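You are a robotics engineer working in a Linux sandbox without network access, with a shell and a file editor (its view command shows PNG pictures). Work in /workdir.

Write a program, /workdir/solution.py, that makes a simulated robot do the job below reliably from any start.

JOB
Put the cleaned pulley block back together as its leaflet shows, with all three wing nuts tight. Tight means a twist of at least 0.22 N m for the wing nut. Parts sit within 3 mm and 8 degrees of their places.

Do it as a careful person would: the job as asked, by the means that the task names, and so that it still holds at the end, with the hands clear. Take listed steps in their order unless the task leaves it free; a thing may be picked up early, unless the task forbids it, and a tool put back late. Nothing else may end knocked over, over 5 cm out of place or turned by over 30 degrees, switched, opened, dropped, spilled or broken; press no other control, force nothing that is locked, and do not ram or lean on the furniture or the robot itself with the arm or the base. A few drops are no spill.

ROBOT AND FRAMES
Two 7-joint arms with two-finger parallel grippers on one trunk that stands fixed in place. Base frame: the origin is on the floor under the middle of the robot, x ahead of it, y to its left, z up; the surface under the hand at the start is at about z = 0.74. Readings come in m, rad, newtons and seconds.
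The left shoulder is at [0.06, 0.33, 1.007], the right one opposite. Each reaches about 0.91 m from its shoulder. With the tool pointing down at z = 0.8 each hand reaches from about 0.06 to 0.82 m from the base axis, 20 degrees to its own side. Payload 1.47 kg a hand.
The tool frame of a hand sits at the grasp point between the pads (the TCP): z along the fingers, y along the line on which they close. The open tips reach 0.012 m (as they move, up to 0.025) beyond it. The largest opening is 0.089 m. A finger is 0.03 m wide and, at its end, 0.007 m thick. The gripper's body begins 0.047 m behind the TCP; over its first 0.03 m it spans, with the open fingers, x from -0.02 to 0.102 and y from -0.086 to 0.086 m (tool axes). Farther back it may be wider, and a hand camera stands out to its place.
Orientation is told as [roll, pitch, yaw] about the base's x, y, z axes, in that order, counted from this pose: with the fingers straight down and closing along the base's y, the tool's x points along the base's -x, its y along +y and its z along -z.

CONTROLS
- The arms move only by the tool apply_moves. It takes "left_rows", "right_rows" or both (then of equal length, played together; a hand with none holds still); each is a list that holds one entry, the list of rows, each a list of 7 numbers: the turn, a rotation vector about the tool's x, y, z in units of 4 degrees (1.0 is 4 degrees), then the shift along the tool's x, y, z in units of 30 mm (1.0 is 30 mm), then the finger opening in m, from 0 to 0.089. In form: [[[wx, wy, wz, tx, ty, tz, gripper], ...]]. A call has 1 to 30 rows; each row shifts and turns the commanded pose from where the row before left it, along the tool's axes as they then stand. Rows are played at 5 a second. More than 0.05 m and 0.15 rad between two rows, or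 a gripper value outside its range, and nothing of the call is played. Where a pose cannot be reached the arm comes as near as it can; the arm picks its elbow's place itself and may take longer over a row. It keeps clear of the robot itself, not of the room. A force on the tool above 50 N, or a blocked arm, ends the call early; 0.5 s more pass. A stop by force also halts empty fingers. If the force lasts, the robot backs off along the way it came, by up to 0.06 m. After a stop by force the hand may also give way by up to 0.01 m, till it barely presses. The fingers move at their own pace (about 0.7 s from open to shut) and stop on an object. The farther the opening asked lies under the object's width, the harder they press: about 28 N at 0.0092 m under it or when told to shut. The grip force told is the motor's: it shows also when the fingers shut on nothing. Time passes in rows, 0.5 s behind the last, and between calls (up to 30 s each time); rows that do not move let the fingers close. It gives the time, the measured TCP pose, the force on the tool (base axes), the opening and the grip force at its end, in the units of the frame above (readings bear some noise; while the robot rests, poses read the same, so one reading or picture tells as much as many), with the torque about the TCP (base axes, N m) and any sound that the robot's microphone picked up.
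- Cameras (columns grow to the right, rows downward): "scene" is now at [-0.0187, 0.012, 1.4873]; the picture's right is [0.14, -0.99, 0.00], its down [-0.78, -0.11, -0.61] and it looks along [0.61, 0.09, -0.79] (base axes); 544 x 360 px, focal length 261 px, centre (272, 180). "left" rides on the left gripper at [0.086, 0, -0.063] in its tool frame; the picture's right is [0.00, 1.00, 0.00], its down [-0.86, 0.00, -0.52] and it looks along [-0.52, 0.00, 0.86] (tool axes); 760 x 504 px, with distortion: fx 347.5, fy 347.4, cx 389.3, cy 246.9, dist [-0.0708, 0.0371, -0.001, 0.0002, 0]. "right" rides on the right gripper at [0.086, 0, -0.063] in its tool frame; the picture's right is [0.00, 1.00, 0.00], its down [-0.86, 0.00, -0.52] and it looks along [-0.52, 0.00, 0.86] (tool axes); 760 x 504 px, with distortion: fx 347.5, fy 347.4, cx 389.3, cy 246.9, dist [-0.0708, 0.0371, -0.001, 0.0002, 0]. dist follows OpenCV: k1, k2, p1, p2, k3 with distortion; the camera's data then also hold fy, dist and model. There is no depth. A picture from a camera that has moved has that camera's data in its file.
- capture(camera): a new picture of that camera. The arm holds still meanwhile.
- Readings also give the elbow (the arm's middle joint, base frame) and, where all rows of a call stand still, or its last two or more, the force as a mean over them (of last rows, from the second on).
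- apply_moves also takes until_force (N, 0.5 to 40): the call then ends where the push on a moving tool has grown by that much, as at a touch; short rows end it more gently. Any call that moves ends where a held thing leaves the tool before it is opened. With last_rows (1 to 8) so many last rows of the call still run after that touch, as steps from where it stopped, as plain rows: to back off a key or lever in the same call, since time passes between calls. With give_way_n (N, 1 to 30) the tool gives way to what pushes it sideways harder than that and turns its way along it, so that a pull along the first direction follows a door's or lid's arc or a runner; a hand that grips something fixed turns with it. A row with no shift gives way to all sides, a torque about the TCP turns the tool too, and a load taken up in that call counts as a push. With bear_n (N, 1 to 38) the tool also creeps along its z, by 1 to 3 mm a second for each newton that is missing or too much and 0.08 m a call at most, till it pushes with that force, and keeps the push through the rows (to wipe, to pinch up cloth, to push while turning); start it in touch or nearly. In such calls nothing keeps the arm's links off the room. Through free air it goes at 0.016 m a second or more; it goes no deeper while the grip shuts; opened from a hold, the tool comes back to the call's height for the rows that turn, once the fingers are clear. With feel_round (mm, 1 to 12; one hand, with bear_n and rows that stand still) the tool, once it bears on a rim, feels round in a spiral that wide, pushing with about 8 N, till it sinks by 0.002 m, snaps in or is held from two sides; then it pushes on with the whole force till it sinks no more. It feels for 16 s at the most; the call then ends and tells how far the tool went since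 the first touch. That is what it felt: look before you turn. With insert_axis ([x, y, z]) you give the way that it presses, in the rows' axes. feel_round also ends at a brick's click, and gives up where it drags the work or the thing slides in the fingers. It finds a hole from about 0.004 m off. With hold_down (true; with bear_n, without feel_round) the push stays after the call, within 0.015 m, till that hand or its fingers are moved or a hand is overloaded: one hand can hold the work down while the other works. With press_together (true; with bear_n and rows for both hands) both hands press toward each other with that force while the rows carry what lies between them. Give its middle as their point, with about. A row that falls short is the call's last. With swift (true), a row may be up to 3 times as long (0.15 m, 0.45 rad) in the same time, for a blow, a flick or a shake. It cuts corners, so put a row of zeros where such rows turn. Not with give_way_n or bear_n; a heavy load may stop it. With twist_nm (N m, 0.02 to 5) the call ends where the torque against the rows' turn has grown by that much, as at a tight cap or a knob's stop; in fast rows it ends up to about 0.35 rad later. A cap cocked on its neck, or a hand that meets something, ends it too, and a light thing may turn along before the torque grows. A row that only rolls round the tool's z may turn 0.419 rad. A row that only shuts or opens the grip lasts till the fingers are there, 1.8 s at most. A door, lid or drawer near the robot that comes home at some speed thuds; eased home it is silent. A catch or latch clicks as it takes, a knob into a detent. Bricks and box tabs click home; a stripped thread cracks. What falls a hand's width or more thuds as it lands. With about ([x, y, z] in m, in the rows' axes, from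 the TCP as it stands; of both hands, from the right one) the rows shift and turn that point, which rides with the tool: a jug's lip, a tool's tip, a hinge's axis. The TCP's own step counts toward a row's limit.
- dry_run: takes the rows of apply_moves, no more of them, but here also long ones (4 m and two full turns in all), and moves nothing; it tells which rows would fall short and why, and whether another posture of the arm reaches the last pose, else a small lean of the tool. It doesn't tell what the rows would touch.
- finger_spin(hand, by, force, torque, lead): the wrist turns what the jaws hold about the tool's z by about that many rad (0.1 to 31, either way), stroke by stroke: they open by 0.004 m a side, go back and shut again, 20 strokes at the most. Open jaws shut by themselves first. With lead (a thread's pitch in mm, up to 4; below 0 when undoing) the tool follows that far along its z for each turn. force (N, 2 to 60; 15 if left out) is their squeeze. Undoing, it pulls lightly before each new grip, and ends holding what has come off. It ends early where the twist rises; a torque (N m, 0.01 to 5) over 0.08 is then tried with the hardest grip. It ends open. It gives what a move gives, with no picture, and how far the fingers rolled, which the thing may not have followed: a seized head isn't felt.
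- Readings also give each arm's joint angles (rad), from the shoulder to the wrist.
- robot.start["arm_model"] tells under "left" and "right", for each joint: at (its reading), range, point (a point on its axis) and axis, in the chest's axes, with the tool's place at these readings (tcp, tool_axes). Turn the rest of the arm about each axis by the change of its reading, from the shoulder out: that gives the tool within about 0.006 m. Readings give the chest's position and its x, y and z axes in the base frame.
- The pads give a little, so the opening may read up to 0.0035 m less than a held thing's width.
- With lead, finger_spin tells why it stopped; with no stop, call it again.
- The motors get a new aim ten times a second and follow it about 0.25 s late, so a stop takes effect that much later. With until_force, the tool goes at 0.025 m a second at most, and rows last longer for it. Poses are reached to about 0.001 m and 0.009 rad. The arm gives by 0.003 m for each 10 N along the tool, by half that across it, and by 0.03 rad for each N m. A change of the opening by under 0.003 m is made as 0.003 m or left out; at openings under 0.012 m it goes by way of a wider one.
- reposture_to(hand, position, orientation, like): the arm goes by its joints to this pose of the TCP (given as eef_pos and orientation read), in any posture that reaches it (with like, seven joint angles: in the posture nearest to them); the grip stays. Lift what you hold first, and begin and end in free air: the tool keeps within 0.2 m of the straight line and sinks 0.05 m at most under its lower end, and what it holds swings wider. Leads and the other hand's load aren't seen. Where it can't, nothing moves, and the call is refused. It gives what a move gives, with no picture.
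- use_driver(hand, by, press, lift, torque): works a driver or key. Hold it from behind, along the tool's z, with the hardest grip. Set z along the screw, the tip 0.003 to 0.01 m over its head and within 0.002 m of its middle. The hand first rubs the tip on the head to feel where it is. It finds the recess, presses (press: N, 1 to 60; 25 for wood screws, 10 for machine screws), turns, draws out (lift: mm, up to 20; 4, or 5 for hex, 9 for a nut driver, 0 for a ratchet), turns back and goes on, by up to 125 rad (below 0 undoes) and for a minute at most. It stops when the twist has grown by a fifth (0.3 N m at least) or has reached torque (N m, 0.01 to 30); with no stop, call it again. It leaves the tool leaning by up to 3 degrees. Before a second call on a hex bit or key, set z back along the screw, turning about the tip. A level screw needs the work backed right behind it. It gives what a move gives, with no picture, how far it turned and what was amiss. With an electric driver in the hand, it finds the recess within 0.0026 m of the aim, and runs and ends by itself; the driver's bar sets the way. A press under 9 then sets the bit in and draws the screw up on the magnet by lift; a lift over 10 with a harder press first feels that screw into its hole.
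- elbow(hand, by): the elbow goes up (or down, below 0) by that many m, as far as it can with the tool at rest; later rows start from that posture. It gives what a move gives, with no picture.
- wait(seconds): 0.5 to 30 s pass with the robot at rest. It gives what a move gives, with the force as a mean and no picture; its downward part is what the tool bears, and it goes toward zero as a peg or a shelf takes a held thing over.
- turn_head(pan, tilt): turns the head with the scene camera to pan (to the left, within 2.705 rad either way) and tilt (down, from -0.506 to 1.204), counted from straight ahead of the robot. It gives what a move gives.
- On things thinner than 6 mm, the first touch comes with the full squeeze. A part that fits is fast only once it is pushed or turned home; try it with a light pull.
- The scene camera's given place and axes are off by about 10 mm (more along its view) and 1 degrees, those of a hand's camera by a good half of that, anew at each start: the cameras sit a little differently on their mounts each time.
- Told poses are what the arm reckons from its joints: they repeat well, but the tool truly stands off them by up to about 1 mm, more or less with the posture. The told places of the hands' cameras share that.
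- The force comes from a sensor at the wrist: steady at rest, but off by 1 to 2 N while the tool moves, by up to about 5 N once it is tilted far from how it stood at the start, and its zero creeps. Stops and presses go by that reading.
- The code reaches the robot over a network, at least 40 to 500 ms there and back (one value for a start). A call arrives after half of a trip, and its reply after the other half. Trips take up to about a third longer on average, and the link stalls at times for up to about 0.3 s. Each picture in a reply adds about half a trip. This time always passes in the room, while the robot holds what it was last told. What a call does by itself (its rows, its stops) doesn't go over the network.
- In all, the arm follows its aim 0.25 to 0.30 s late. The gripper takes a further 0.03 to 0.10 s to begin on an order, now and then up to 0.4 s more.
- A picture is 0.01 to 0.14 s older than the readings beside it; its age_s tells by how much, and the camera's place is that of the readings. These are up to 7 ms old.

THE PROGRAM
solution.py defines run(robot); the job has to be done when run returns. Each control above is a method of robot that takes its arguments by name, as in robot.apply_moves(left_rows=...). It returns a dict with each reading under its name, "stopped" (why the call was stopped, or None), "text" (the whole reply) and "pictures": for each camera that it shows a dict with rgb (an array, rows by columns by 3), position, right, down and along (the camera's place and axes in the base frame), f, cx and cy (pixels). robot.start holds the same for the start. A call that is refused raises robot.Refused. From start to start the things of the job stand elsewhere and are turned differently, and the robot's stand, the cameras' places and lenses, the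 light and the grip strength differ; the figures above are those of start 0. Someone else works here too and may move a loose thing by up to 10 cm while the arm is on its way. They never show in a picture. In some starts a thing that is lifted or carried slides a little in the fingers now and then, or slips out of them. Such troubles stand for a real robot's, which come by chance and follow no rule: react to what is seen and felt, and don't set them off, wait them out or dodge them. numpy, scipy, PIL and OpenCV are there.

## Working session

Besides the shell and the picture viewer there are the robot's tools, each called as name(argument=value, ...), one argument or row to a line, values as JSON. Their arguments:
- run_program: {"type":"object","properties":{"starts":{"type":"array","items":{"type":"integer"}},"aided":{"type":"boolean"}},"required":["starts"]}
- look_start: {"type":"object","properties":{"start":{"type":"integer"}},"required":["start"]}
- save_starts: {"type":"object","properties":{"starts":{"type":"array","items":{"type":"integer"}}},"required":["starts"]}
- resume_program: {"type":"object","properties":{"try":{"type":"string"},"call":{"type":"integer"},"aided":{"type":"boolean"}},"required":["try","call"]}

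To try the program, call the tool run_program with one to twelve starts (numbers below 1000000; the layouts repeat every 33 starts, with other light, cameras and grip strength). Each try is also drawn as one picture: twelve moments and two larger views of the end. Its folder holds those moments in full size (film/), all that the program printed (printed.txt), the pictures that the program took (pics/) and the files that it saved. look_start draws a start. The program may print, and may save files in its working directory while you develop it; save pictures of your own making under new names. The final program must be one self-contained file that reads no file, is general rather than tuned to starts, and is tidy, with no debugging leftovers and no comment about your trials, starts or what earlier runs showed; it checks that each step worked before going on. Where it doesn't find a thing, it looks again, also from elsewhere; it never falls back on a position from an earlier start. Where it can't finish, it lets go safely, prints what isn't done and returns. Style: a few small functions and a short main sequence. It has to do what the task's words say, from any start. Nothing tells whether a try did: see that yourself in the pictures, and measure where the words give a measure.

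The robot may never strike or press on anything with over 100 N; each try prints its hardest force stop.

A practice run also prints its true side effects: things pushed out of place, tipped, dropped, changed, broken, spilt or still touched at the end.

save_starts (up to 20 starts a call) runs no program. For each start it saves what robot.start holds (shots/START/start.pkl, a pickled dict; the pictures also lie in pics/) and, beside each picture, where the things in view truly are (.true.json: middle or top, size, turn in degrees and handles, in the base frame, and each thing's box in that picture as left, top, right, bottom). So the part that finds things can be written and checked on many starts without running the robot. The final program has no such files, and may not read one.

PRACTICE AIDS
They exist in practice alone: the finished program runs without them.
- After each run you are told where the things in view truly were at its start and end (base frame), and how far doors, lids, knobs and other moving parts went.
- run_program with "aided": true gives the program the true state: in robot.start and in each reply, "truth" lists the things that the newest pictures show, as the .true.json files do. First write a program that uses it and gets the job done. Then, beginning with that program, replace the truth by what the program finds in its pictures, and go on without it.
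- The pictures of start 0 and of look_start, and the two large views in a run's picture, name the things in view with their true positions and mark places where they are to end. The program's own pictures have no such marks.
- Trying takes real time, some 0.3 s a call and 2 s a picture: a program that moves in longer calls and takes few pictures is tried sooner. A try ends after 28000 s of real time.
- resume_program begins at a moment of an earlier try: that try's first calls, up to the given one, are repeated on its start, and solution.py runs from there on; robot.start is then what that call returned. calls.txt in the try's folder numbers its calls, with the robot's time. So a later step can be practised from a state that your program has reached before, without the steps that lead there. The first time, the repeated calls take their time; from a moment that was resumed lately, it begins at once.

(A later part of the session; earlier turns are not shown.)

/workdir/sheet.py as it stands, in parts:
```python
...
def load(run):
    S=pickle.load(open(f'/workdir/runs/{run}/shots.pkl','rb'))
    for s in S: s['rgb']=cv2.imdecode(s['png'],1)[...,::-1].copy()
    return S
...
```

run_program(
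  starts=[662,665,668,671,674,677,680,683,686,689,692,697],
)

```text
start 662: the program ran to its end; ended at 1255 s after 572 calls; force stops 0; side effects: none; picture: runs/056_start662/film.png
truly, at the start (base frame, m): red pinned cheek plate middle [0.488, 0.161, 0.77], turned -120.0 degrees; grooved sheave middle [0.486, 0.343, 0.748], turned -115.0 degrees; brass bush middle [0.604, 0.143, 0.749], turned -7.0 degrees; tall black spacer middle [0.589, 0.031, 0.749], turned 167.0 degrees; short silver collar middle [0.441, -0.127, 0.746], turned 70.0 degrees; grooved sheave middle [0.576, 0.488, 0.748], turned 54.0 degrees; brass bush middle [0.652, 0.263, 0.749], turned 133.0 degrees; tall black spacer middle [0.694, 0.269, 0.749], turned 84.0 degrees; short silver collar middle [0.741, 0.269, 0.746], turned -2.0 degrees; yellow hook middle [0.682, 0.438, 0.748], turned 102.0 degrees; grey middle plate middle [0.68, -0.181, 0.756], turned -85.0 degrees; red cover plate middle [0.769, -0.161, 0.756], turned -85.0 degrees; wide washer middle [0.734, 0.164, 0.756], turned -116.0 degrees; wide washer middle [0.71, 0.114, 0.756], turned -116.0 degrees; wide washer middle [0.685, 0.065, 0.756], turned -116.0 degrees; wing nut middle [0.645, -0.054, 0.749], turned 156.0 degrees
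truly, at the end (base frame, m): red pinned cheek plate middle [0.469, 0.053, 0.77], turned 50.0 degrees; yellow hook middle [0.526, 0.121, 0.765], turned -130.0 degrees; grey middle plate middle [0.449, 0.029, 0.765], turned -129.0 degrees; red cover plate middle [0.469, 0.053, 0.787], turned -130.0 degrees; wide washer middle [0.469, 0.053, 0.791], turned -28.0 degrees; wide washer middle [0.504, 0.095, 0.791], turned 128.0 degrees; wide washer middle [0.434, 0.011, 0.791], turned 140.0 degrees; wing nut middle [0.504, 0.096, 0.801], turned 25.0 degrees; wing nut middle [0.434, 0.011, 0.801], turned -153.0 degrees; wing nut middle [0.469, 0.053, 0.801], turned 26.0 degrees; rusty size fourteen socket middle [0.565, -0.45, 0.753], turned -90.0 degrees; rusty size twenty-four socket middle [0.565, -0.385, 0.758], turned -90.0 degrees; rusty size seventeen socket middle [0.565, -0.32, 0.754], turned -90.0 degrees; rusty size twenty-two socket middle [0.63, -0.45, 0.756], turned -90.0 degrees; rusty size twelve socket middle [0.63, -0.385, 0.752], turned -90.0 degrees; rusty size nineteen socket middle [0.63, -0.32, 0.755], turned -90.0 degrees
The pulley block is together and its three wing nuts are tight.

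start 665: the program ran to its end; ended at 1373 s after 645 calls; force stops 0; side effects: none; picture: runs/056_start665/film.png
truly, at the start (base frame, m): red pinned cheek plate middle [0.356, -0.096, 0.77], turned 120.0 degrees; grooved sheave middle [0.604, 0.374, 0.748], turned 46.0 degrees; brass bush middle [0.353, 0.381, 0.749], turned -5.0 degrees; tall black spacer middle [0.51, 0.302, 0.749], turned 111.0 degrees; short silver collar middle [0.503, -0.008, 0.746], turned -74.0 degrees; grooved sheave middle [0.543, 0.098, 0.748], turned 141.0 degrees; brass bush middle [0.509, 0.195, 0.749], turned 161.0 degrees; tall black spacer middle [0.614, 0.067, 0.749], turned 56.0 degrees; short silver collar middle [0.55, 0.019, 0.746], turned -94.0 degrees; yellow hook middle [0.351, 0.256, 0.748], turned -22.0 degrees; grey middle plate middle [0.635, -0.134, 0.756], turned -95.0 degrees; red cover plate middle [0.726, -0.13, 0.756], turned -95.0 degrees; wide washer middle [0.683, 0.213, 0.756], turned -82.0 degrees; wide washer middle [0.691, 0.159, 0.756], turned -82.0 degrees; wide washer middle [0.698, 0.104, 0.756], turned -82.0 degrees; wing nut middle [0.479, -0.108, 0.749], turned -34.0 degrees
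truly, at the end (base frame, m): red pinned cheek plate middle [0.422, -0.072, 0.77], turned 44.0 degrees; yellow hook middle [0.358, -0.133, 0.765], turned 44.0 degrees; grey middle plate middle [0.444, -0.051, 0.765], turned 44.0 degrees; red cover plate middle [0.422, -0.072, 0.787], turned -136.0 degrees; wide washer middle [0.382, -0.11, 0.791], turned 146.0 degrees; wide washer middle [0.422, -0.072, 0.791], turned 145.0 degrees; wide washer middle [0.461, -0.034, 0.791], turned 146.0 degrees; wing nut middle [0.382, -0.11, 0.801], turned -160.0 degrees; wing nut middle [0.422, -0.072, 0.801], turned 21.0 degrees; wing nut middle [0.461, -0.034, 0.801], turned 121.0 degrees; rusty size twenty-four socket middle [0.515, -0.435, 0.758], turned -90.0 degrees; rusty size fourteen socket middle [0.515, -0.5, 0.753], turned -90.0 degrees; rusty size seventeen socket middle [0.515, -0.37, 0.754], turned -90.0 degrees; rusty size twelve socket middle [0.58, -0.435, 0.752], turned -90.0 degrees; rusty size twenty-two socket middle [0.58, -0.5, 0.756], turned -90.0 degrees; rusty size nineteen socket middle [0.58, -0.37, 0.755], turned -90.0 degrees
The pulley block is together and its three wing nuts are tight.

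start 668: the program ran to its end; ended at 1380 s after 645 calls; force stops 0; side effects: none; picture: runs/056_start668/film.png
truly, at the start (base frame, m): red pinned cheek plate middle [0.562, 0.091, 0.77], turned -52.0 degrees; grooved sheave middle [0.624, 0.433, 0.748], turned -177.0 degrees; brass bush middle [0.52, 0.391, 0.749], turned 157.0 degrees; tall black spacer middle [0.462, 0.187, 0.749], turned -67.0 degrees; short silver collar middle [0.794, -0.09, 0.746], turned 147.0 degrees; grooved sheave middle [0.405, 0.223, 0.748], turned -85.0 degrees; brass bush middle [0.468, 0.261, 0.749], turned -63.0 degrees; tall black spacer middle [0.436, 0.134, 0.749], turned 131.0 degrees; short silver collar middle [0.373, 0.105, 0.746], turned 168.0 degrees; yellow hook middle [0.615, 0.296, 0.748], turned -131.0 degrees; grey middle plate middle [0.621, -0.086, 0.756], turned -93.0 degrees; red cover plate middle [0.711, -0.079, 0.756], turned -93.0 degrees; wide washer middle [0.692, 0.179, 0.756], turned -98.0 degrees; wide washer middle [0.684, 0.125, 0.756], turned -98.0 degrees; wide washer middle [0.676, 0.07, 0.756], turned -98.0 degrees; wing nut middle [0.53, 0.256, 0.749], turned 174.0 degrees
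truly, at the end (base frame, m): red pinned cheek plate middle [0.469, 0.024, 0.77], turned -100.0 degrees; yellow hook middle [0.452, -0.062, 0.765], turned 80.0 degrees; grey middle plate middle [0.474, 0.055, 0.765], turned 80.0 degrees; red cover plate middle [0.469, 0.025, 0.787], turned 80.0 degrees; wide washer middle [0.479, 0.078, 0.791], turned 169.0 degrees; wide washer middle [0.459, -0.029, 0.791], turned -177.0 degrees; wide washer middle [0.469, 0.024, 0.791], turned -178.0 degrees; wing nut middle [0.459, -0.03, 0.801], turned -121.0 degrees; wing nut middle [0.469, 0.025, 0.801], turned 174.0 degrees; rusty size fourteen socket middle [0.515, -0.45, 0.753], turned -90.0 degrees; rusty size twenty-four socket middle [0.515, -0.385, 0.758], turned -90.0 degrees; rusty size seventeen socket middle [0.515, -0.32, 0.754], turned -90.0 degrees; rusty size twenty-two socket middle [0.58, -0.45, 0.756], turned -90.0 degrees; rusty size twelve socket middle [0.58, -0.385, 0.752], turned -90.0 degrees; rusty size nineteen socket middle [0.58, -0.32, 0.755], turned -90.0 degrees; white rack base middle [0.57, -0.6, 0.792], turned -90.0 degrees
The pulley block is together and its three wing nuts are tight.

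start 671: the program ran to its end; ended at 1169 s after 567 calls; force stops 0; side effects: none; picture: runs/056_start671/film.png
truly, at the start (base frame, m): red pinned cheek plate middle [0.621, 0.411, 0.77], turned -85.0 degrees; grooved sheave middle [0.707, 0.537, 0.748], turned 68.0 degrees; brass bush middle [0.754, 0.374, 0.749], turned -109.0 degrees; tall black spacer middle [0.617, 0.532, 0.749], turned 105.0 degrees; short silver collar middle [0.649, 0.106, 0.746], turned 60.0 degrees; grooved sheave middle [0.498, 0.475, 0.748], turned -66.0 degrees; brass bush middle [0.697, 0.401, 0.749], turned -155.0 degrees; tall black spacer middle [0.649, 0.184, 0.749], turned -98.0 degrees; short silver collar middle [0.569, 0.104, 0.746], turned -63.0 degrees; yellow hook middle [0.461, 0.371, 0.748], turned -155.0 degrees; grey middle plate middle [0.641, -0.117, 0.756], turned -76.0 degrees; red cover plate middle [0.725, -0.082, 0.756], turned -76.0 degrees; wide washer middle [0.739, 0.243, 0.756], turned -107.0 degrees; wide washer middle [0.723, 0.191, 0.756], turned -107.0 degrees; wide washer middle [0.707, 0.138, 0.756], turned -107.0 degrees; wing nut middle [0.542, -0.01, 0.749], turned -123.0 degrees
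truly, at the end (base frame, m): red pinned cheek plate middle [0.444, 0.005, 0.77], turned 74.0 degrees; grooved sheave middle [0.444, 0.005, 0.775], turned 171.0 degrees; yellow hook middle [0.469, 0.09, 0.765], turned -106.0 degrees; grey middle plate middle [0.435, -0.024, 0.765], turned -107.0 degrees; red cover plate middle [0.443, 0.005, 0.787], turned -106.0 degrees; wide washer middle [0.429, -0.048, 0.791], turned 152.0 degrees; wide washer middle [0.443, 0.006, 0.791], turned 164.0 degrees; wide washer middle [0.459, 0.058, 0.791], turned 163.0 degrees; wing nut middle [0.428, -0.047, 0.801], turned 48.0 degrees; wing nut middle [0.444, 0.005, 0.801], turned -21.0 degrees; wing nut middle [0.459, 0.058, 0.801], turned 3.0 degrees; rusty size fourteen socket middle [0.565, -0.4, 0.753], turned -90.0 degrees; rusty size twenty-four socket middle [0.565, -0.335, 0.758], turned -90.0 degrees; rusty size twenty-two socket middle [0.63, -0.4, 0.756], turned -90.0 degrees; rusty size seventeen socket middle [0.565, -0.27, 0.754], turned -90.0 degrees; white rack base middle [0.62, -0.55, 0.792], turned -90.0 degrees
The pulley block is together and its three wing nuts are tight.

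start 674: the program ran to its end; ended at 1225 s after 589 calls; force stops 0; side effects: none; picture: runs/056_start674/film.png
truly, at the start (base frame, m): red pinned cheek plate middle [0.459, 0.093, 0.77], turned -110.0 degrees; grooved sheave middle [0.497, 0.475, 0.748], turned 104.0 degrees; brass bush middle [0.611, 0.515, 0.749], turned 33.0 degrees; tall black spacer middle [0.558, -0.076, 0.749], turned 168.0 degrees; short silver collar middle [0.743, 0.137, 0.746], turned -45.0 degrees; grooved sheave middle [0.581, 0.213, 0.748], turned 179.0 degrees; brass bush middle [0.691, 0.442, 0.749], turned -91.0 degrees; tall black spacer middle [0.599, 0.037, 0.749], turned -124.0 degrees; short silver collar middle [0.591, -0.125, 0.746], turned 140.0 degrees; yellow hook middle [0.68, 0.286, 0.748], turned 66.0 degrees; grey middle plate middle [0.705, -0.126, 0.756], turned -105.0 degrees; red cover plate middle [0.796, -0.138, 0.756], turned -105.0 degrees; wide washer middle [0.671, 0.181, 0.756], turned -89.0 degrees; wide washer middle [0.672, 0.126, 0.756], turned -89.0 degrees; wide washer middle [0.673, 0.071, 0.756], turned -89.0 degrees; wing nut middle [0.576, -0.168, 0.749], turned 19.0 degrees
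truly, at the end (base frame, m): red pinned cheek plate middle [0.459, 0.017, 0.77], turned -51.0 degrees; yellow hook middle [0.514, -0.052, 0.765], turned 130.0 degrees; grey middle plate middle [0.439, 0.042, 0.765], turned 129.0 degrees; red cover plate middle [0.458, 0.018, 0.787], turned 129.0 degrees; wide washer middle [0.424, 0.06, 0.791], turned -127.0 degrees; wide washer middle [0.493, -0.025, 0.791], turned -126.0 degrees; wide washer middle [0.459, 0.017, 0.791], turned -130.0 degrees; wing nut middle [0.493, -0.025, 0.801], turned 115.0 degrees; rusty size fourteen socket middle [0.515, -0.45, 0.753], turned -90.0 degrees; rusty size twenty-four socket middle [0.515, -0.385, 0.758], turned -90.0 degrees; rusty size seventeen socket middle [0.515, -0.32, 0.754], turned -90.0 degrees; rusty size twenty-two socket middle [0.58, -0.45, 0.756], turned -90.0 degrees; rusty size twelve socket middle [0.58, -0.385, 0.752], turned -90.0 degrees; rusty size nineteen socket middle [0.58, -0.32, 0.755], turned -90.0 degrees; white rack base middle [0.57, -0.6, 0.792], turned -90.0 degrees; long grey tube middle [0.66, -0.47, 0.762], turned -90.0 degrees
The pulley block is together and its three wing nuts are tight.

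start 677: the program ran to its end; ended at 1193 s after 579 calls; force stops 0; side effects: none; picture: runs/056_start677/film.png
truly, at the start (base frame, m): red pinned cheek plate middle [0.509, -0.025, 0.77], turned 77.0 degrees; grooved sheave middle [0.502, 0.275, 0.748], turned -99.0 degrees; brass bush middle [0.614, 0.155, 0.749], turned 141.0 degrees; tall black spacer middle [0.585, 0.202, 0.749], turned 167.0 degrees; short silver collar middle [0.503, 0.096, 0.746], turned 56.0 degrees; grooved sheave middle [0.412, 0.303, 0.748], turned -121.0 degrees; brass bush middle [0.652, 0.101, 0.749], turned -169.0 degrees; tall black spacer middle [0.553, 0.164, 0.749], turned -66.0 degrees; short silver collar middle [0.431, -0.262, 0.746], turned -26.0 degrees; yellow hook middle [0.576, 0.391, 0.748], turned 104.0 degrees; grey middle plate middle [0.633, -0.222, 0.756], turned -114.0 degrees; red cover plate middle [0.721, -0.248, 0.756], turned -114.0 degrees; wide washer middle [0.619, 0.043, 0.756], turned -100.0 degrees; wide washer middle [0.609, -0.011, 0.756], turned -100.0 degrees; wide washer middle [0.6, -0.065, 0.756], turned -100.0 degrees; wing nut middle [0.386, 0.096, 0.749], turned 91.0 degrees
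truly, at the end (base frame, m): red pinned cheek plate middle [0.452, 0.003, 0.77], turned -52.0 degrees; yellow hook middle [0.398, 0.073, 0.765], turned -51.0 degrees; grey middle plate middle [0.471, -0.022, 0.765], turned -51.0 degrees; red cover plate middle [0.452, 0.003, 0.787], turned 128.0 degrees; wide washer middle [0.418, 0.046, 0.791], turned -129.0 degrees; wide washer middle [0.452, 0.003, 0.791], turned -154.0 degrees; wide washer middle [0.486, -0.04, 0.791], turned -153.0 degrees; wing nut middle [0.418, 0.046, 0.801], turned -72.0 degrees; wing nut middle [0.485, -0.04, 0.801], turned 35.0 degrees; wing nut middle [0.452, 0.003, 0.801], turned -63.0 degrees; rusty size twenty-four socket middle [0.515, -0.435, 0.758], turned -90.0 degrees; rusty size fourteen socket middle [0.515, -0.5, 0.753], turned -90.0 degrees; rusty size seventeen socket middle [0.515, -0.37, 0.754], turned -90.0 degrees; rusty size twelve socket middle [0.58, -0.435, 0.752], turned -90.0 degrees; rusty size twenty-two socket middle [0.58, -0.5, 0.756], turned -90.0 degrees; rusty size nineteen socket middle [0.58, -0.37, 0.755], turned -90.0 degrees
The pulley block is together and its three wing nuts are tight.

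start 680: the program ran to its end; ended at 1140 s after 580 calls; force stops 0; side effects: none; picture: runs/056_start680/film.png
truly, at the start (base frame, m): red pinned cheek plate middle [0.361, 0.092, 0.77], turned 178.0 degrees; grooved sheave middle [0.424, 0.208, 0.748], turned -167.0 degrees; brass bush middle [0.494, 0.204, 0.749], turned -144.0 degrees; tall black spacer middle [0.69, 0.104, 0.749], turned 9.0 degrees; short silver collar middle [0.496, 0.091, 0.746], turned -104.0 degrees; grooved sheave middle [0.543, 0.321, 0.748], turned -178.0 degrees; brass bush middle [0.373, 0.32, 0.749], turned 56.0 degrees; tall black spacer middle [0.62, 0.133, 0.749], turned -102.0 degrees; short silver collar middle [0.681, 0.023, 0.746], turned -50.0 degrees; yellow hook middle [0.724, 0.397, 0.748], turned 75.0 degrees; grey middle plate middle [0.683, -0.207, 0.756], turned -92.0 degrees; red cover plate middle [0.774, -0.198, 0.756], turned -92.0 degrees; wide washer middle [0.583, 0.076, 0.756], turned -99.0 degrees; wide washer middle [0.574, 0.021, 0.756], turned -99.0 degrees; wide washer middle [0.566, -0.033, 0.756], turned -99.0 degrees; wing nut middle [0.449, -0.074, 0.749], turned -28.0 degrees
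truly, at the end (base frame, m): red pinned cheek plate middle [0.413, 0.01, 0.77], turned 149.0 degrees; yellow hook middle [0.338, 0.057, 0.765], turned -31.0 degrees; grey middle plate middle [0.44, -0.006, 0.765], turned -32.0 degrees; red cover plate middle [0.413, 0.01, 0.787], turned 148.0 degrees; wide washer middle [0.366, 0.039, 0.791], turned -108.0 degrees; wide washer middle [0.413, 0.01, 0.791], turned -108.0 degrees; wing nut middle [0.413, 0.01, 0.801], turned -152.0 degrees; wing nut middle [0.46, -0.018, 0.801], turned -132.0 degrees; wing nut middle [0.366, 0.039, 0.801], turned 48.0 degrees; rusty size twenty-four socket middle [0.515, -0.435, 0.758], turned -90.0 degrees; rusty size fourteen socket middle [0.515, -0.5, 0.753], turned -90.0 degrees; rusty size seventeen socket middle [0.515, -0.37, 0.754], turned -90.0 degrees; rusty size twelve socket middle [0.58, -0.435, 0.752], turned -90.0 degrees; rusty size twenty-two socket middle [0.58, -0.5, 0.756], turned -90.0 degrees; rusty size nineteen socket middle [0.58, -0.37, 0.755], turned -90.0 degrees; long grey tube middle [0.66, -0.52, 0.762], turned -90.0 degrees
The pulley block is together and its three wing nuts are tight.

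start 683: the program ran to its end; ended at 1125 s after 559 calls; force stops 0; side effects: none; picture: runs/056_start683/film.png
truly, at the start (base frame, m): red pinned cheek plate middle [0.481, 0.123, 0.77], turned 172.0 degrees; grooved sheave middle [0.644, 0.464, 0.748], turned -95.0 degrees; brass bush middle [0.519, 0.226, 0.749], turned 14.0 degrees; tall black spacer middle [0.63, 0.295, 0.749], turned 84.0 degrees; short silver collar middle [0.586, -0.173, 0.746], turned -117.0 degrees; grooved sheave middle [0.457, 0.27, 0.748], turned -11.0 degrees; brass bush middle [0.554, 0.044, 0.749], turned 89.0 degrees; tall black spacer middle [0.329, 0.278, 0.749], turned 18.0 degrees; short silver collar middle [0.545, -0.109, 0.746], turned -7.0 degrees; yellow hook middle [0.694, 0.374, 0.748], turned 174.0 degrees; grey middle plate middle [0.707, -0.183, 0.756], turned -111.0 degrees; red cover plate middle [0.795, -0.203, 0.756], turned -111.0 degrees; wide washer middle [0.717, 0.065, 0.756], turned -92.0 degrees; wide washer middle [0.716, 0.01, 0.756], turned -92.0 degrees; wide washer middle [0.714, -0.045, 0.756], turned -92.0 degrees; wing nut middle [0.355, -0.065, 0.749], turned 173.0 degrees
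truly, at the end (base frame, m): red pinned cheek plate middle [0.443, 0.006, 0.77], turned 64.0 degrees; yellow hook middle [0.484, 0.084, 0.765], turned -117.0 degrees; grey middle plate middle [0.429, -0.023, 0.765], turned -116.0 degrees; red cover plate middle [0.443, 0.005, 0.787], turned -116.0 degrees; wide washer middle [0.419, -0.044, 0.791], turned -35.0 degrees; wide washer middle [0.443, 0.006, 0.791], turned 168.0 degrees; wide washer middle [0.467, 0.055, 0.791], turned 168.0 degrees; wing nut middle [0.419, -0.044, 0.801], turned 44.0 degrees; wing nut middle [0.443, 0.006, 0.801], turned 141.0 degrees; wing nut middle [0.468, 0.055, 0.801], turned 167.0 degrees; rusty size twenty-four socket middle [0.515, -0.435, 0.758], turned -90.0 degrees; rusty size fourteen socket middle [0.515, -0.5, 0.753], turned -90.0 degrees; rusty size seventeen socket middle [0.515, -0.37, 0.754], turned -90.0 degrees; rusty size twelve socket middle [0.58, -0.435, 0.752], turned -90.0 degrees; rusty size twenty-two socket middle [0.58, -0.5, 0.756], turned -90.0 degrees; rusty size nineteen socket middle [0.58, -0.37, 0.755], turned -90.0 degrees
The pulley block is together and its three wing nuts are tight.

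start 686: the program ran to its end; ended at 1124 s after 579 calls; force stops 0; side effects: none; picture: runs/056_start686/film.png
truly, at the start (base frame, m): red pinned cheek plate middle [0.517, 0.136, 0.77], turned 49.0 degrees; grooved sheave middle [0.637, 0.317, 0.748], turned -125.0 degrees; brass bush middle [0.695, 0.122, 0.749], turned 139.0 degrees; tall black spacer middle [0.541, -0.038, 0.749], turned -103.0 degrees; short silver collar middle [0.587, -0.24, 0.746], turned 9.0 degrees; grooved sheave middle [0.495, 0.312, 0.748], turned 29.0 degrees; brass bush middle [0.679, 0.24, 0.749], turned 129.0 degrees; tall black spacer middle [0.692, 0.03, 0.749], turned -150.0 degrees; short silver collar middle [0.825, -0.083, 0.746], turned -19.0 degrees; yellow hook middle [0.523, 0.398, 0.748], turned -178.0 degrees; grey middle plate middle [0.667, -0.216, 0.756], turned -87.0 degrees; red cover plate middle [0.756, -0.199, 0.756], turned -87.0 degrees; wide washer middle [0.644, 0.175, 0.756], turned -88.0 degrees; wide washer middle [0.646, 0.12, 0.756], turned -88.0 degrees; wide washer middle [0.647, 0.065, 0.756], turned -88.0 degrees; wing nut middle [0.366, -0.138, 0.749], turned -168.0 degrees
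truly, at the end (base frame, m): red pinned cheek plate middle [0.428, 0.009, 0.77], turned -120.0 degrees; yellow hook middle [0.473, 0.086, 0.765], turned -119.0 degrees; grey middle plate middle [0.413, -0.018, 0.765], turned -120.0 degrees; red cover plate middle [0.428, 0.009, 0.787], turned -120.0 degrees; wide washer middle [0.401, -0.038, 0.791], turned 167.0 degrees; wide washer middle [0.455, 0.057, 0.791], turned 165.0 degrees; wide washer middle [0.428, 0.009, 0.791], turned 164.0 degrees; wing nut middle [0.401, -0.038, 0.801], turned 53.0 degrees; wing nut middle [0.428, 0.009, 0.801], turned -140.0 degrees; wing nut middle [0.455, 0.057, 0.801], turned 47.0 degrees; rusty size twenty-four socket middle [0.515, -0.435, 0.758], turned -90.0 degrees; rusty size fourteen socket middle [0.515, -0.5, 0.753], turned -90.0 degrees; rusty size seventeen socket middle [0.515, -0.37, 0.754], turned -90.0 degrees; rusty size twelve socket middle [0.58, -0.435, 0.752], turned -90.0 degrees; rusty size twenty-two socket middle [0.58, -0.5, 0.756], turned -90.0 degrees; rusty size nineteen socket middle [0.58, -0.37, 0.755], turned -90.0 degrees
The pulley block is together and its three wing nuts are tight.

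start 689: the program ran to its end; ended at 1218 s after 609 calls; force stops 0; side effects: none; picture: runs/056_start689/film.png
truly, at the start (base frame, m): red pinned cheek plate middle [0.356, 0.26, 0.77], turned 95.0 degrees; grooved sheave middle [0.646, 0.229, 0.748], turned -140.0 degrees; brass bush middle [0.566, 0.319, 0.749], turned -57.0 degrees; tall black spacer middle [0.715, 0.501, 0.749], turned -177.0 degrees; short silver collar middle [0.862, -0.084, 0.746], turned -14.0 degrees; grooved sheave middle [0.675, 0.408, 0.748], turned -18.0 degrees; brass bush middle [0.754, 0.044, 0.749], turned -104.0 degrees; tall black spacer middle [0.638, 0.081, 0.749], turned 103.0 degrees; short silver collar middle [0.601, -0.177, 0.746], turned -61.0 degrees; yellow hook middle [0.525, 0.573, 0.748], turned 99.0 degrees; grey middle plate middle [0.705, -0.08, 0.756], turned -90.0 degrees; red cover plate middle [0.795, -0.067, 0.756], turned -90.0 degrees; wide washer middle [0.732, 0.266, 0.756], turned -84.0 degrees; wide washer middle [0.738, 0.211, 0.756], turned -84.0 degrees; wide washer middle [0.744, 0.156, 0.756], turned -84.0 degrees; wing nut middle [0.492, 0.185, 0.749], turned 5.0 degrees
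truly, at the end (base frame, m): red pinned cheek plate middle [0.479, 0.047, 0.77], turned -77.0 degrees; yellow hook middle [0.499, -0.039, 0.765], turned 105.0 degrees; grey middle plate middle [0.472, 0.077, 0.765], turned 103.0 degrees; red cover plate middle [0.479, 0.047, 0.787], turned 103.0 degrees; wide washer middle [0.491, -0.006, 0.791], turned -153.0 degrees; wide washer middle [0.478, 0.047, 0.791], turned -154.0 degrees; wide washer middle [0.466, 0.1, 0.791], turned -153.0 degrees; wing nut middle [0.479, 0.047, 0.801], turned 111.0 degrees; wing nut middle [0.492, -0.007, 0.801], turned -12.0 degrees; wing nut middle [0.466, 0.1, 0.801], turned 135.0 degrees; rusty size fourteen socket middle [0.565, -0.4, 0.753], turned -90.0 degrees; rusty size twenty-four socket middle [0.565, -0.335, 0.758], turned -90.0 degrees; rusty size twenty-two socket middle [0.63, -0.4, 0.756], turned -90.0 degrees; rusty size seventeen socket middle [0.565, -0.27, 0.754], turned -90.0 degrees; white rack base middle [0.62, -0.55, 0.792], turned -90.0 degrees; rusty size twelve socket middle [0.63, -0.335, 0.752], turned -90.0 degrees
The pulley block is together and its three wing nuts are tight.

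start 692: the program ran to its end; ended at 1263 s after 593 calls; force stops 0; side effects: none; picture: runs/056_start692/film.png
truly, at the start (base frame, m): red pinned cheek plate middle [0.422, -0.127, 0.77], turned -91.0 degrees; grooved sheave middle [0.389, 0.094, 0.748], turned -84.0 degrees; brass bush middle [0.626, 0.24, 0.749], turned 85.0 degrees; tall black spacer middle [0.684, 0.23, 0.749], turned -143.0 degrees; short silver collar middle [0.503, -0.181, 0.746], turned -13.0 degrees; grooved sheave middle [0.555, 0.072, 0.748], turned -68.0 degrees; brass bush middle [0.455, 0.044, 0.749], turned 60.0 degrees; tall black spacer middle [0.409, 0.389, 0.749], turned -165.0 degrees; short silver collar middle [0.622, -0.122, 0.746], turned 96.0 degrees; yellow hook middle [0.609, 0.325, 0.748], turned -76.0 degrees; grey middle plate middle [0.594, -0.231, 0.756], turned -117.0 degrees; red cover plate middle [0.68, -0.26, 0.756], turned -117.0 degrees; wide washer middle [0.669, 0.112, 0.756], turned -100.0 degrees; wide washer middle [0.659, 0.057, 0.756], turned -100.0 degrees; wide washer middle [0.649, 0.003, 0.756], turned -100.0 degrees; wing nut middle [0.53, 0.143, 0.749], turned 90.0 degrees
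truly, at the end (base frame, m): red pinned cheek plate middle [0.429, -0.001, 0.77], turned 142.0 degrees; yellow hook middle [0.36, 0.054, 0.765], turned -38.0 degrees; grey middle plate middle [0.454, -0.021, 0.765], turned -39.0 degrees; red cover plate middle [0.429, -0.002, 0.787], turned 142.0 degrees; wide washer middle [0.471, -0.036, 0.791], turned -119.0 degrees; wide washer middle [0.429, -0.001, 0.791], turned -117.0 degrees; wide washer middle [0.386, 0.032, 0.791], turned -125.0 degrees; wing nut middle [0.429, -0.001, 0.801], turned -64.0 degrees; wing nut middle [0.386, 0.033, 0.801], turned 147.0 degrees; rusty size seventeen socket middle [0.515, -0.42, 0.754], turned -90.0 degrees; rusty size twenty-four socket middle [0.515, -0.485, 0.758], turned -90.0 degrees; rusty size fourteen socket middle [0.515, -0.55, 0.753], turned -90.0 degrees; rusty size nineteen socket middle [0.58, -0.42, 0.755], turned -90.0 degrees; rusty size twelve socket middle [0.58, -0.485, 0.752], turned -90.0 degrees; rusty size twenty-two socket middle [0.58, -0.55, 0.756], turned -90.0 degrees; red banana plug middle [0.352, 0.658, 0.747], turned 176.0 degrees
The pulley block is together and its three wing nuts are tight.

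start 697: the program ran to its end; ended at 1271 s after 565 calls; force stops 0; side effects: none; picture: runs/056_start697/film.png
truly, at the start (base frame, m): red pinned cheek plate middle [0.659, 0.122, 0.77], turned 82.0 degrees; grooved sheave middle [0.486, 0.238, 0.748], turned -81.0 degrees; brass bush middle [0.668, -0.067, 0.749], turned -88.0 degrees; tall black spacer middle [0.73, 0.216, 0.749], turned 161.0 degrees; short silver collar middle [0.442, -0.105, 0.746], turned -141.0 degrees; grooved sheave middle [0.494, 0.343, 0.748], turned -170.0 degrees; brass bush middle [0.707, 0.271, 0.749], turned 23.0 degrees; tall black spacer middle [0.557, -0.019, 0.749], turned -116.0 degrees; short silver collar middle [0.684, -0.109, 0.746], turned -145.0 degrees; yellow hook middle [0.648, 0.413, 0.748], turned -78.0 degrees; grey middle plate middle [0.694, -0.28, 0.756], turned -93.0 degrees; red cover plate middle [0.784, -0.273, 0.756], turned -93.0 degrees; wide washer middle [0.742, 0.107, 0.756], turned -75.0 degrees; wide washer middle [0.757, 0.054, 0.756], turned -75.0 degrees; wide washer middle [0.772, 0.001, 0.756], turned -75.0 degrees; wing nut middle [0.596, -0.131, 0.749], turned -163.0 degrees
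truly, at the end (base frame, m): red pinned cheek plate middle [0.437, 0.026, 0.77], turned 142.0 degrees; yellow hook middle [0.368, 0.081, 0.765], turned -36.0 degrees; grey middle plate middle [0.462, 0.007, 0.765], turned -39.0 degrees; red cover plate middle [0.438, 0.026, 0.787], turned 142.0 degrees; wide washer middle [0.394, 0.06, 0.791], turned -113.0 degrees; wide washer middle [0.437, 0.026, 0.791], turned -109.0 degrees; wide washer middle [0.48, -0.007, 0.791], turned 65.0 degrees; wing nut middle [0.394, 0.06, 0.801], turned 47.0 degrees; wing nut middle [0.481, -0.008, 0.801], turned 138.0 degrees; wing nut middle [0.437, 0.026, 0.801], turned 38.0 degrees; rusty size seventeen socket middle [0.565, -0.42, 0.754], turned -90.0 degrees; rusty size twenty-four socket middle [0.565, -0.485, 0.758], turned -90.0 degrees; rusty size fourteen socket middle [0.565, -0.55, 0.753], turned -90.0 degrees; rusty size nineteen socket middle [0.63, -0.42, 0.755], turned -90.0 degrees; rusty size twelve socket middle [0.63, -0.485, 0.752], turned -90.0 degrees; red banana plug middle [0.402, 0.658, 0.747], turned 176.0 degrees
The pulley block is together and its three wing nuts are tight.
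```

```bash
cd /workdir && ls runs/056_start662 && ls runs/056_start662/pics | tail -4 && tail -n 12 runs/056_start662/calls.txt | cut -c1-220; cat > t26.py <<'E'
import glob,json,cv2,numpy as np
ims=[]
for d in sorted(glob.glob('runs/056_start*')):
    f=sorted([p for p in glob.glob(d+'/pics/*') if p.endswith(('.png','.jpg')) and 'scene' not in p],key=lambda p:int(p.split('/')[-1].split('_')[0]))[-1]
    im=cv2.imread(f);b,g,r=im.astype(int).transpose(2,0,1)
    m=((r>1.7*g)&(r>70)).astype(np.uint8);n,l,s,c=cv2.connectedComponentsWithStats(m);c=c[1+s[1:,4].argmax()]
    h=165;size=360;sc=size/2/h
    im=cv2.warpAffine(im,np.array([[sc,0,-(c[0]-h)*sc],[0,sc,-(c[1]+20-h)*sc]]),(size,size),flags=cv2.INTER_CUBIC)
    cv2.putText(im,d[-3:],(5,22),0,0.7,(0,255,0),2);ims.append(im)
cv2.imwrite('v/end056.png',np.vstack([np.hstack(ims[i:i+4]) for i in (0,4,8)]))
E
python t26.py
```

```text
calls.txt
film
film.png
pics
printed.txt
solution.py
619_right.json
619_right.png
628_right.json
628_right.png
561 1233.5 s apply_moves
562 1233.8 s capture
563 1237.2 s apply_moves
564 1238.9 s apply_moves
565 1240.1 s apply_moves
566 1241.8 s apply_moves
567 1243.1 s apply_moves
568 1244.5 s apply_moves
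569 1246.0 s apply_moves
570 1250.2 s apply_moves
571 1250.5 s capture
572 1255.1 s apply_moves
```

View /workdir/v/end056.png

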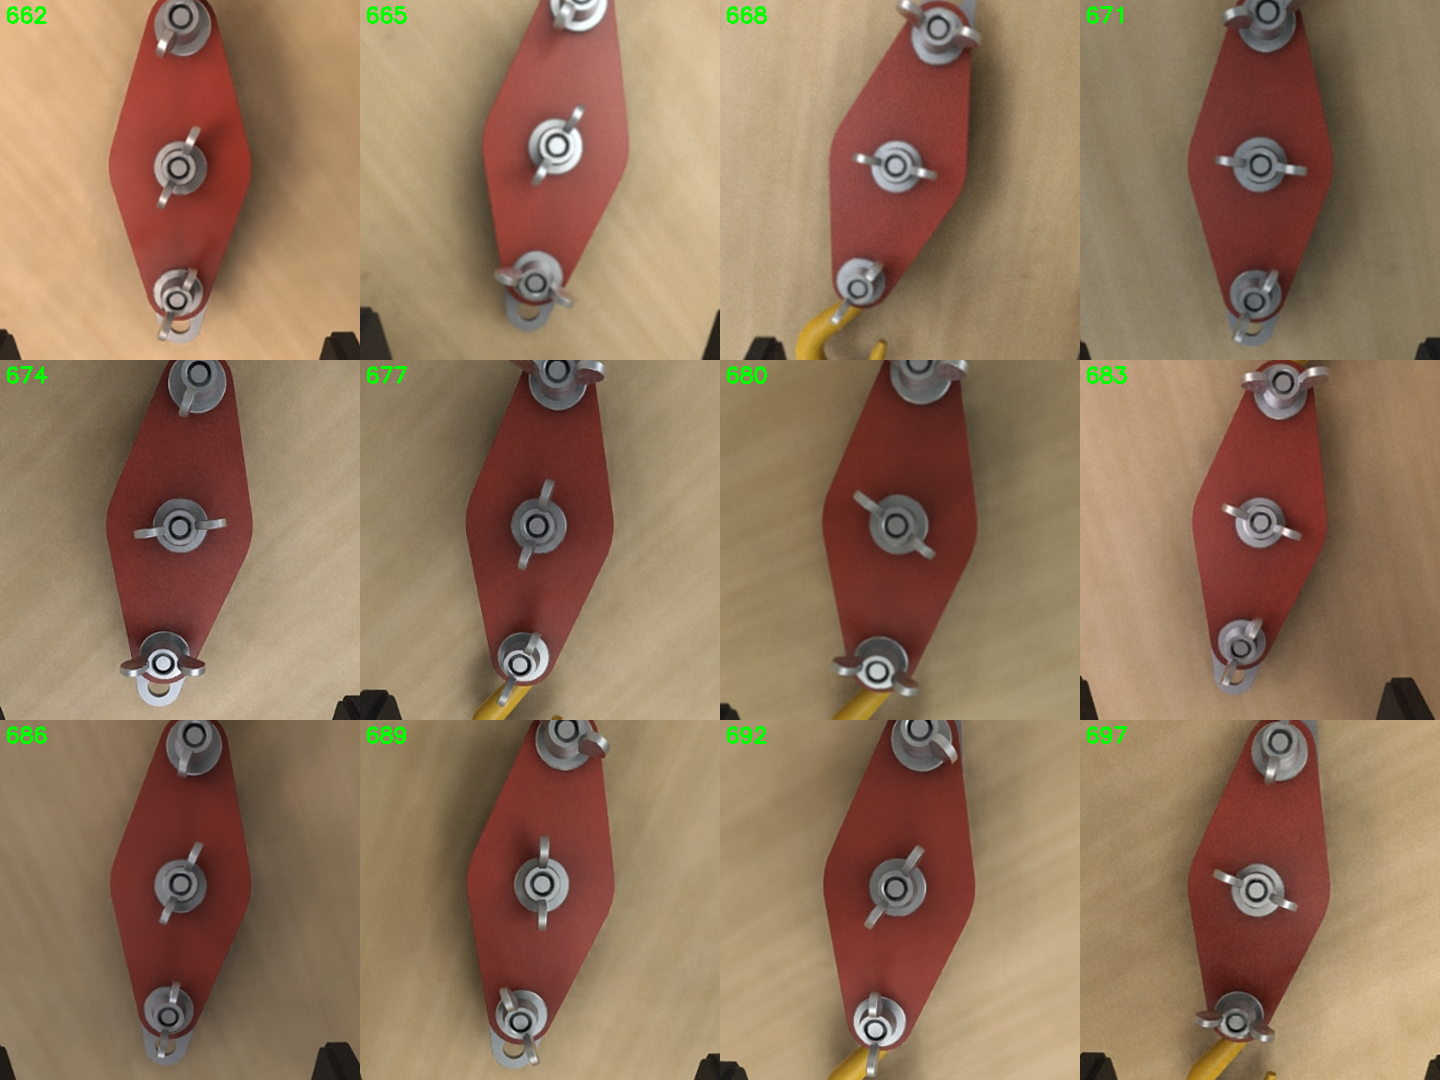

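```bash
cd /workdir && cmp solution.py runs/056_start697/solution.py && echo same; cat runs/056_start*/calls.txt | awk '{print $4,$5,$6}' | sort | uniq -c; cat > t27.py <<'E'
import glob,json,numpy as np
for d in sorted(glob.glob('runs/056_start*')):
    fs=sorted([p for p in glob.glob(d+'/pics/*.json') if 'scene' not in p and 'true' not in p],key=lambda p:int(p.split('/')[-1].split('_')[0]))
    J=[json.load(open(f)) for f in fs];z=np.array([j['position'][2] for j in J])
    low=[(int(f.split('/')[-1].split('_')[0]),*np.round(np.array(j['position'][:2])*100).astype(int).tolist()) for f,j in zip(fs,J) if j['position'][2]<0.935]
    print(d[-3:],len(fs),'pictures;',len(low),'grasp attempts')
E
python t27.py
```

```text
same
   5746 apply_moves  
   1275 capture  
     61 reposture_to  
662 106 pictures; 18 grasp attempts
665 123 pictures; 20 grasp attempts
668 119 pictures; 22 grasp attempts
671 104 pictures; 19 grasp attempts
674 107 pictures; 19 grasp attempts
677 107 pictures; 19 grasp attempts
680 102 pictures; 19 grasp attempts
683 104 pictures; 19 grasp attempts
686 107 pictures; 20 grasp attempts
689 113 pictures; 21 grasp attempts
692 104 pictures; 18 grasp attempts
697 103 pictures; 18 grasp attempts
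```

```bash
cd /workdir && cat > t28.py <<'E'
import glob,json,cv2,numpy as np
rows=[]
for s in (665,668,671,674,677,680,683,686,689):
    d=f'runs/056_start{s}'
    fs=sorted([p for p in glob.glob(d+'/pics/*.json') if 'scene' not in p and 'true' not in p],key=lambda p:int(p.split('/')[-1].split('_')[0]))
    ims=[];gap=0
    for f in fs:
        j=json.load(open(f));gap+=1
        if j['position'][2]<0.935:
            im=cv2.resize(cv2.imread(f[:-4]+'png')[215:405,294:484],(84,84),interpolation=cv2.INTER_AREA)
            cv2.putText(im,str(s) if not ims else f"{gap} x{j['position'][0]*100:.0f}",(1,11),0,0.4,(0,255,0),1);ims.append(im);gap=0
    rows.append(np.hstack(ims+[np.zeros((84,84,3),np.uint8)]*(22-len(ims))))
cv2.imwrite('v/hov056.png',np.vstack(rows))
E
python t28.py
```

```text
(no output)
```

View /workdir/v/hov056.png

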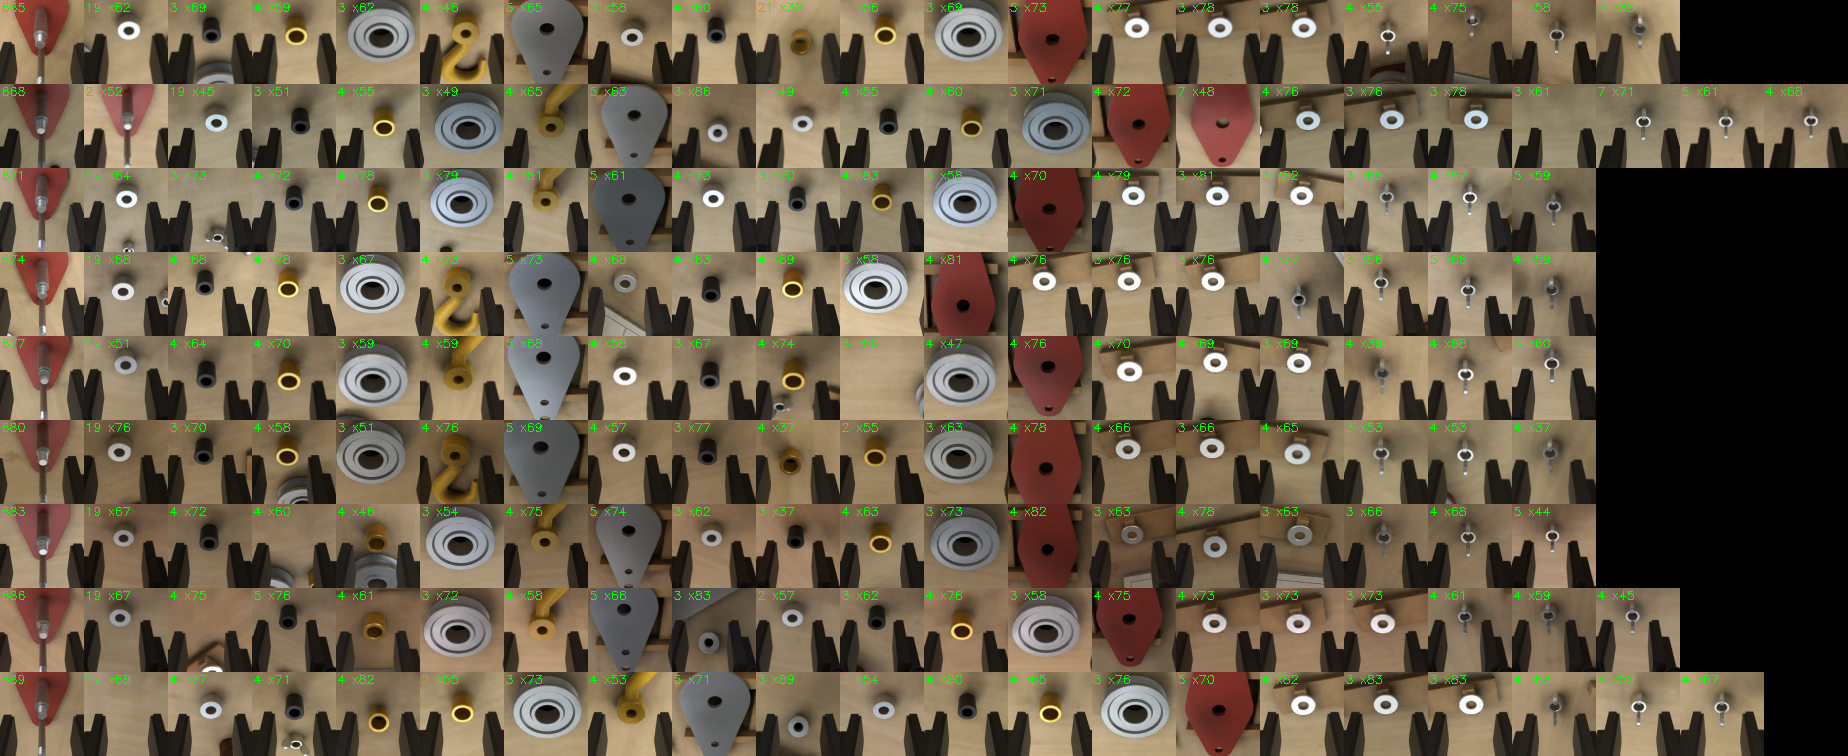

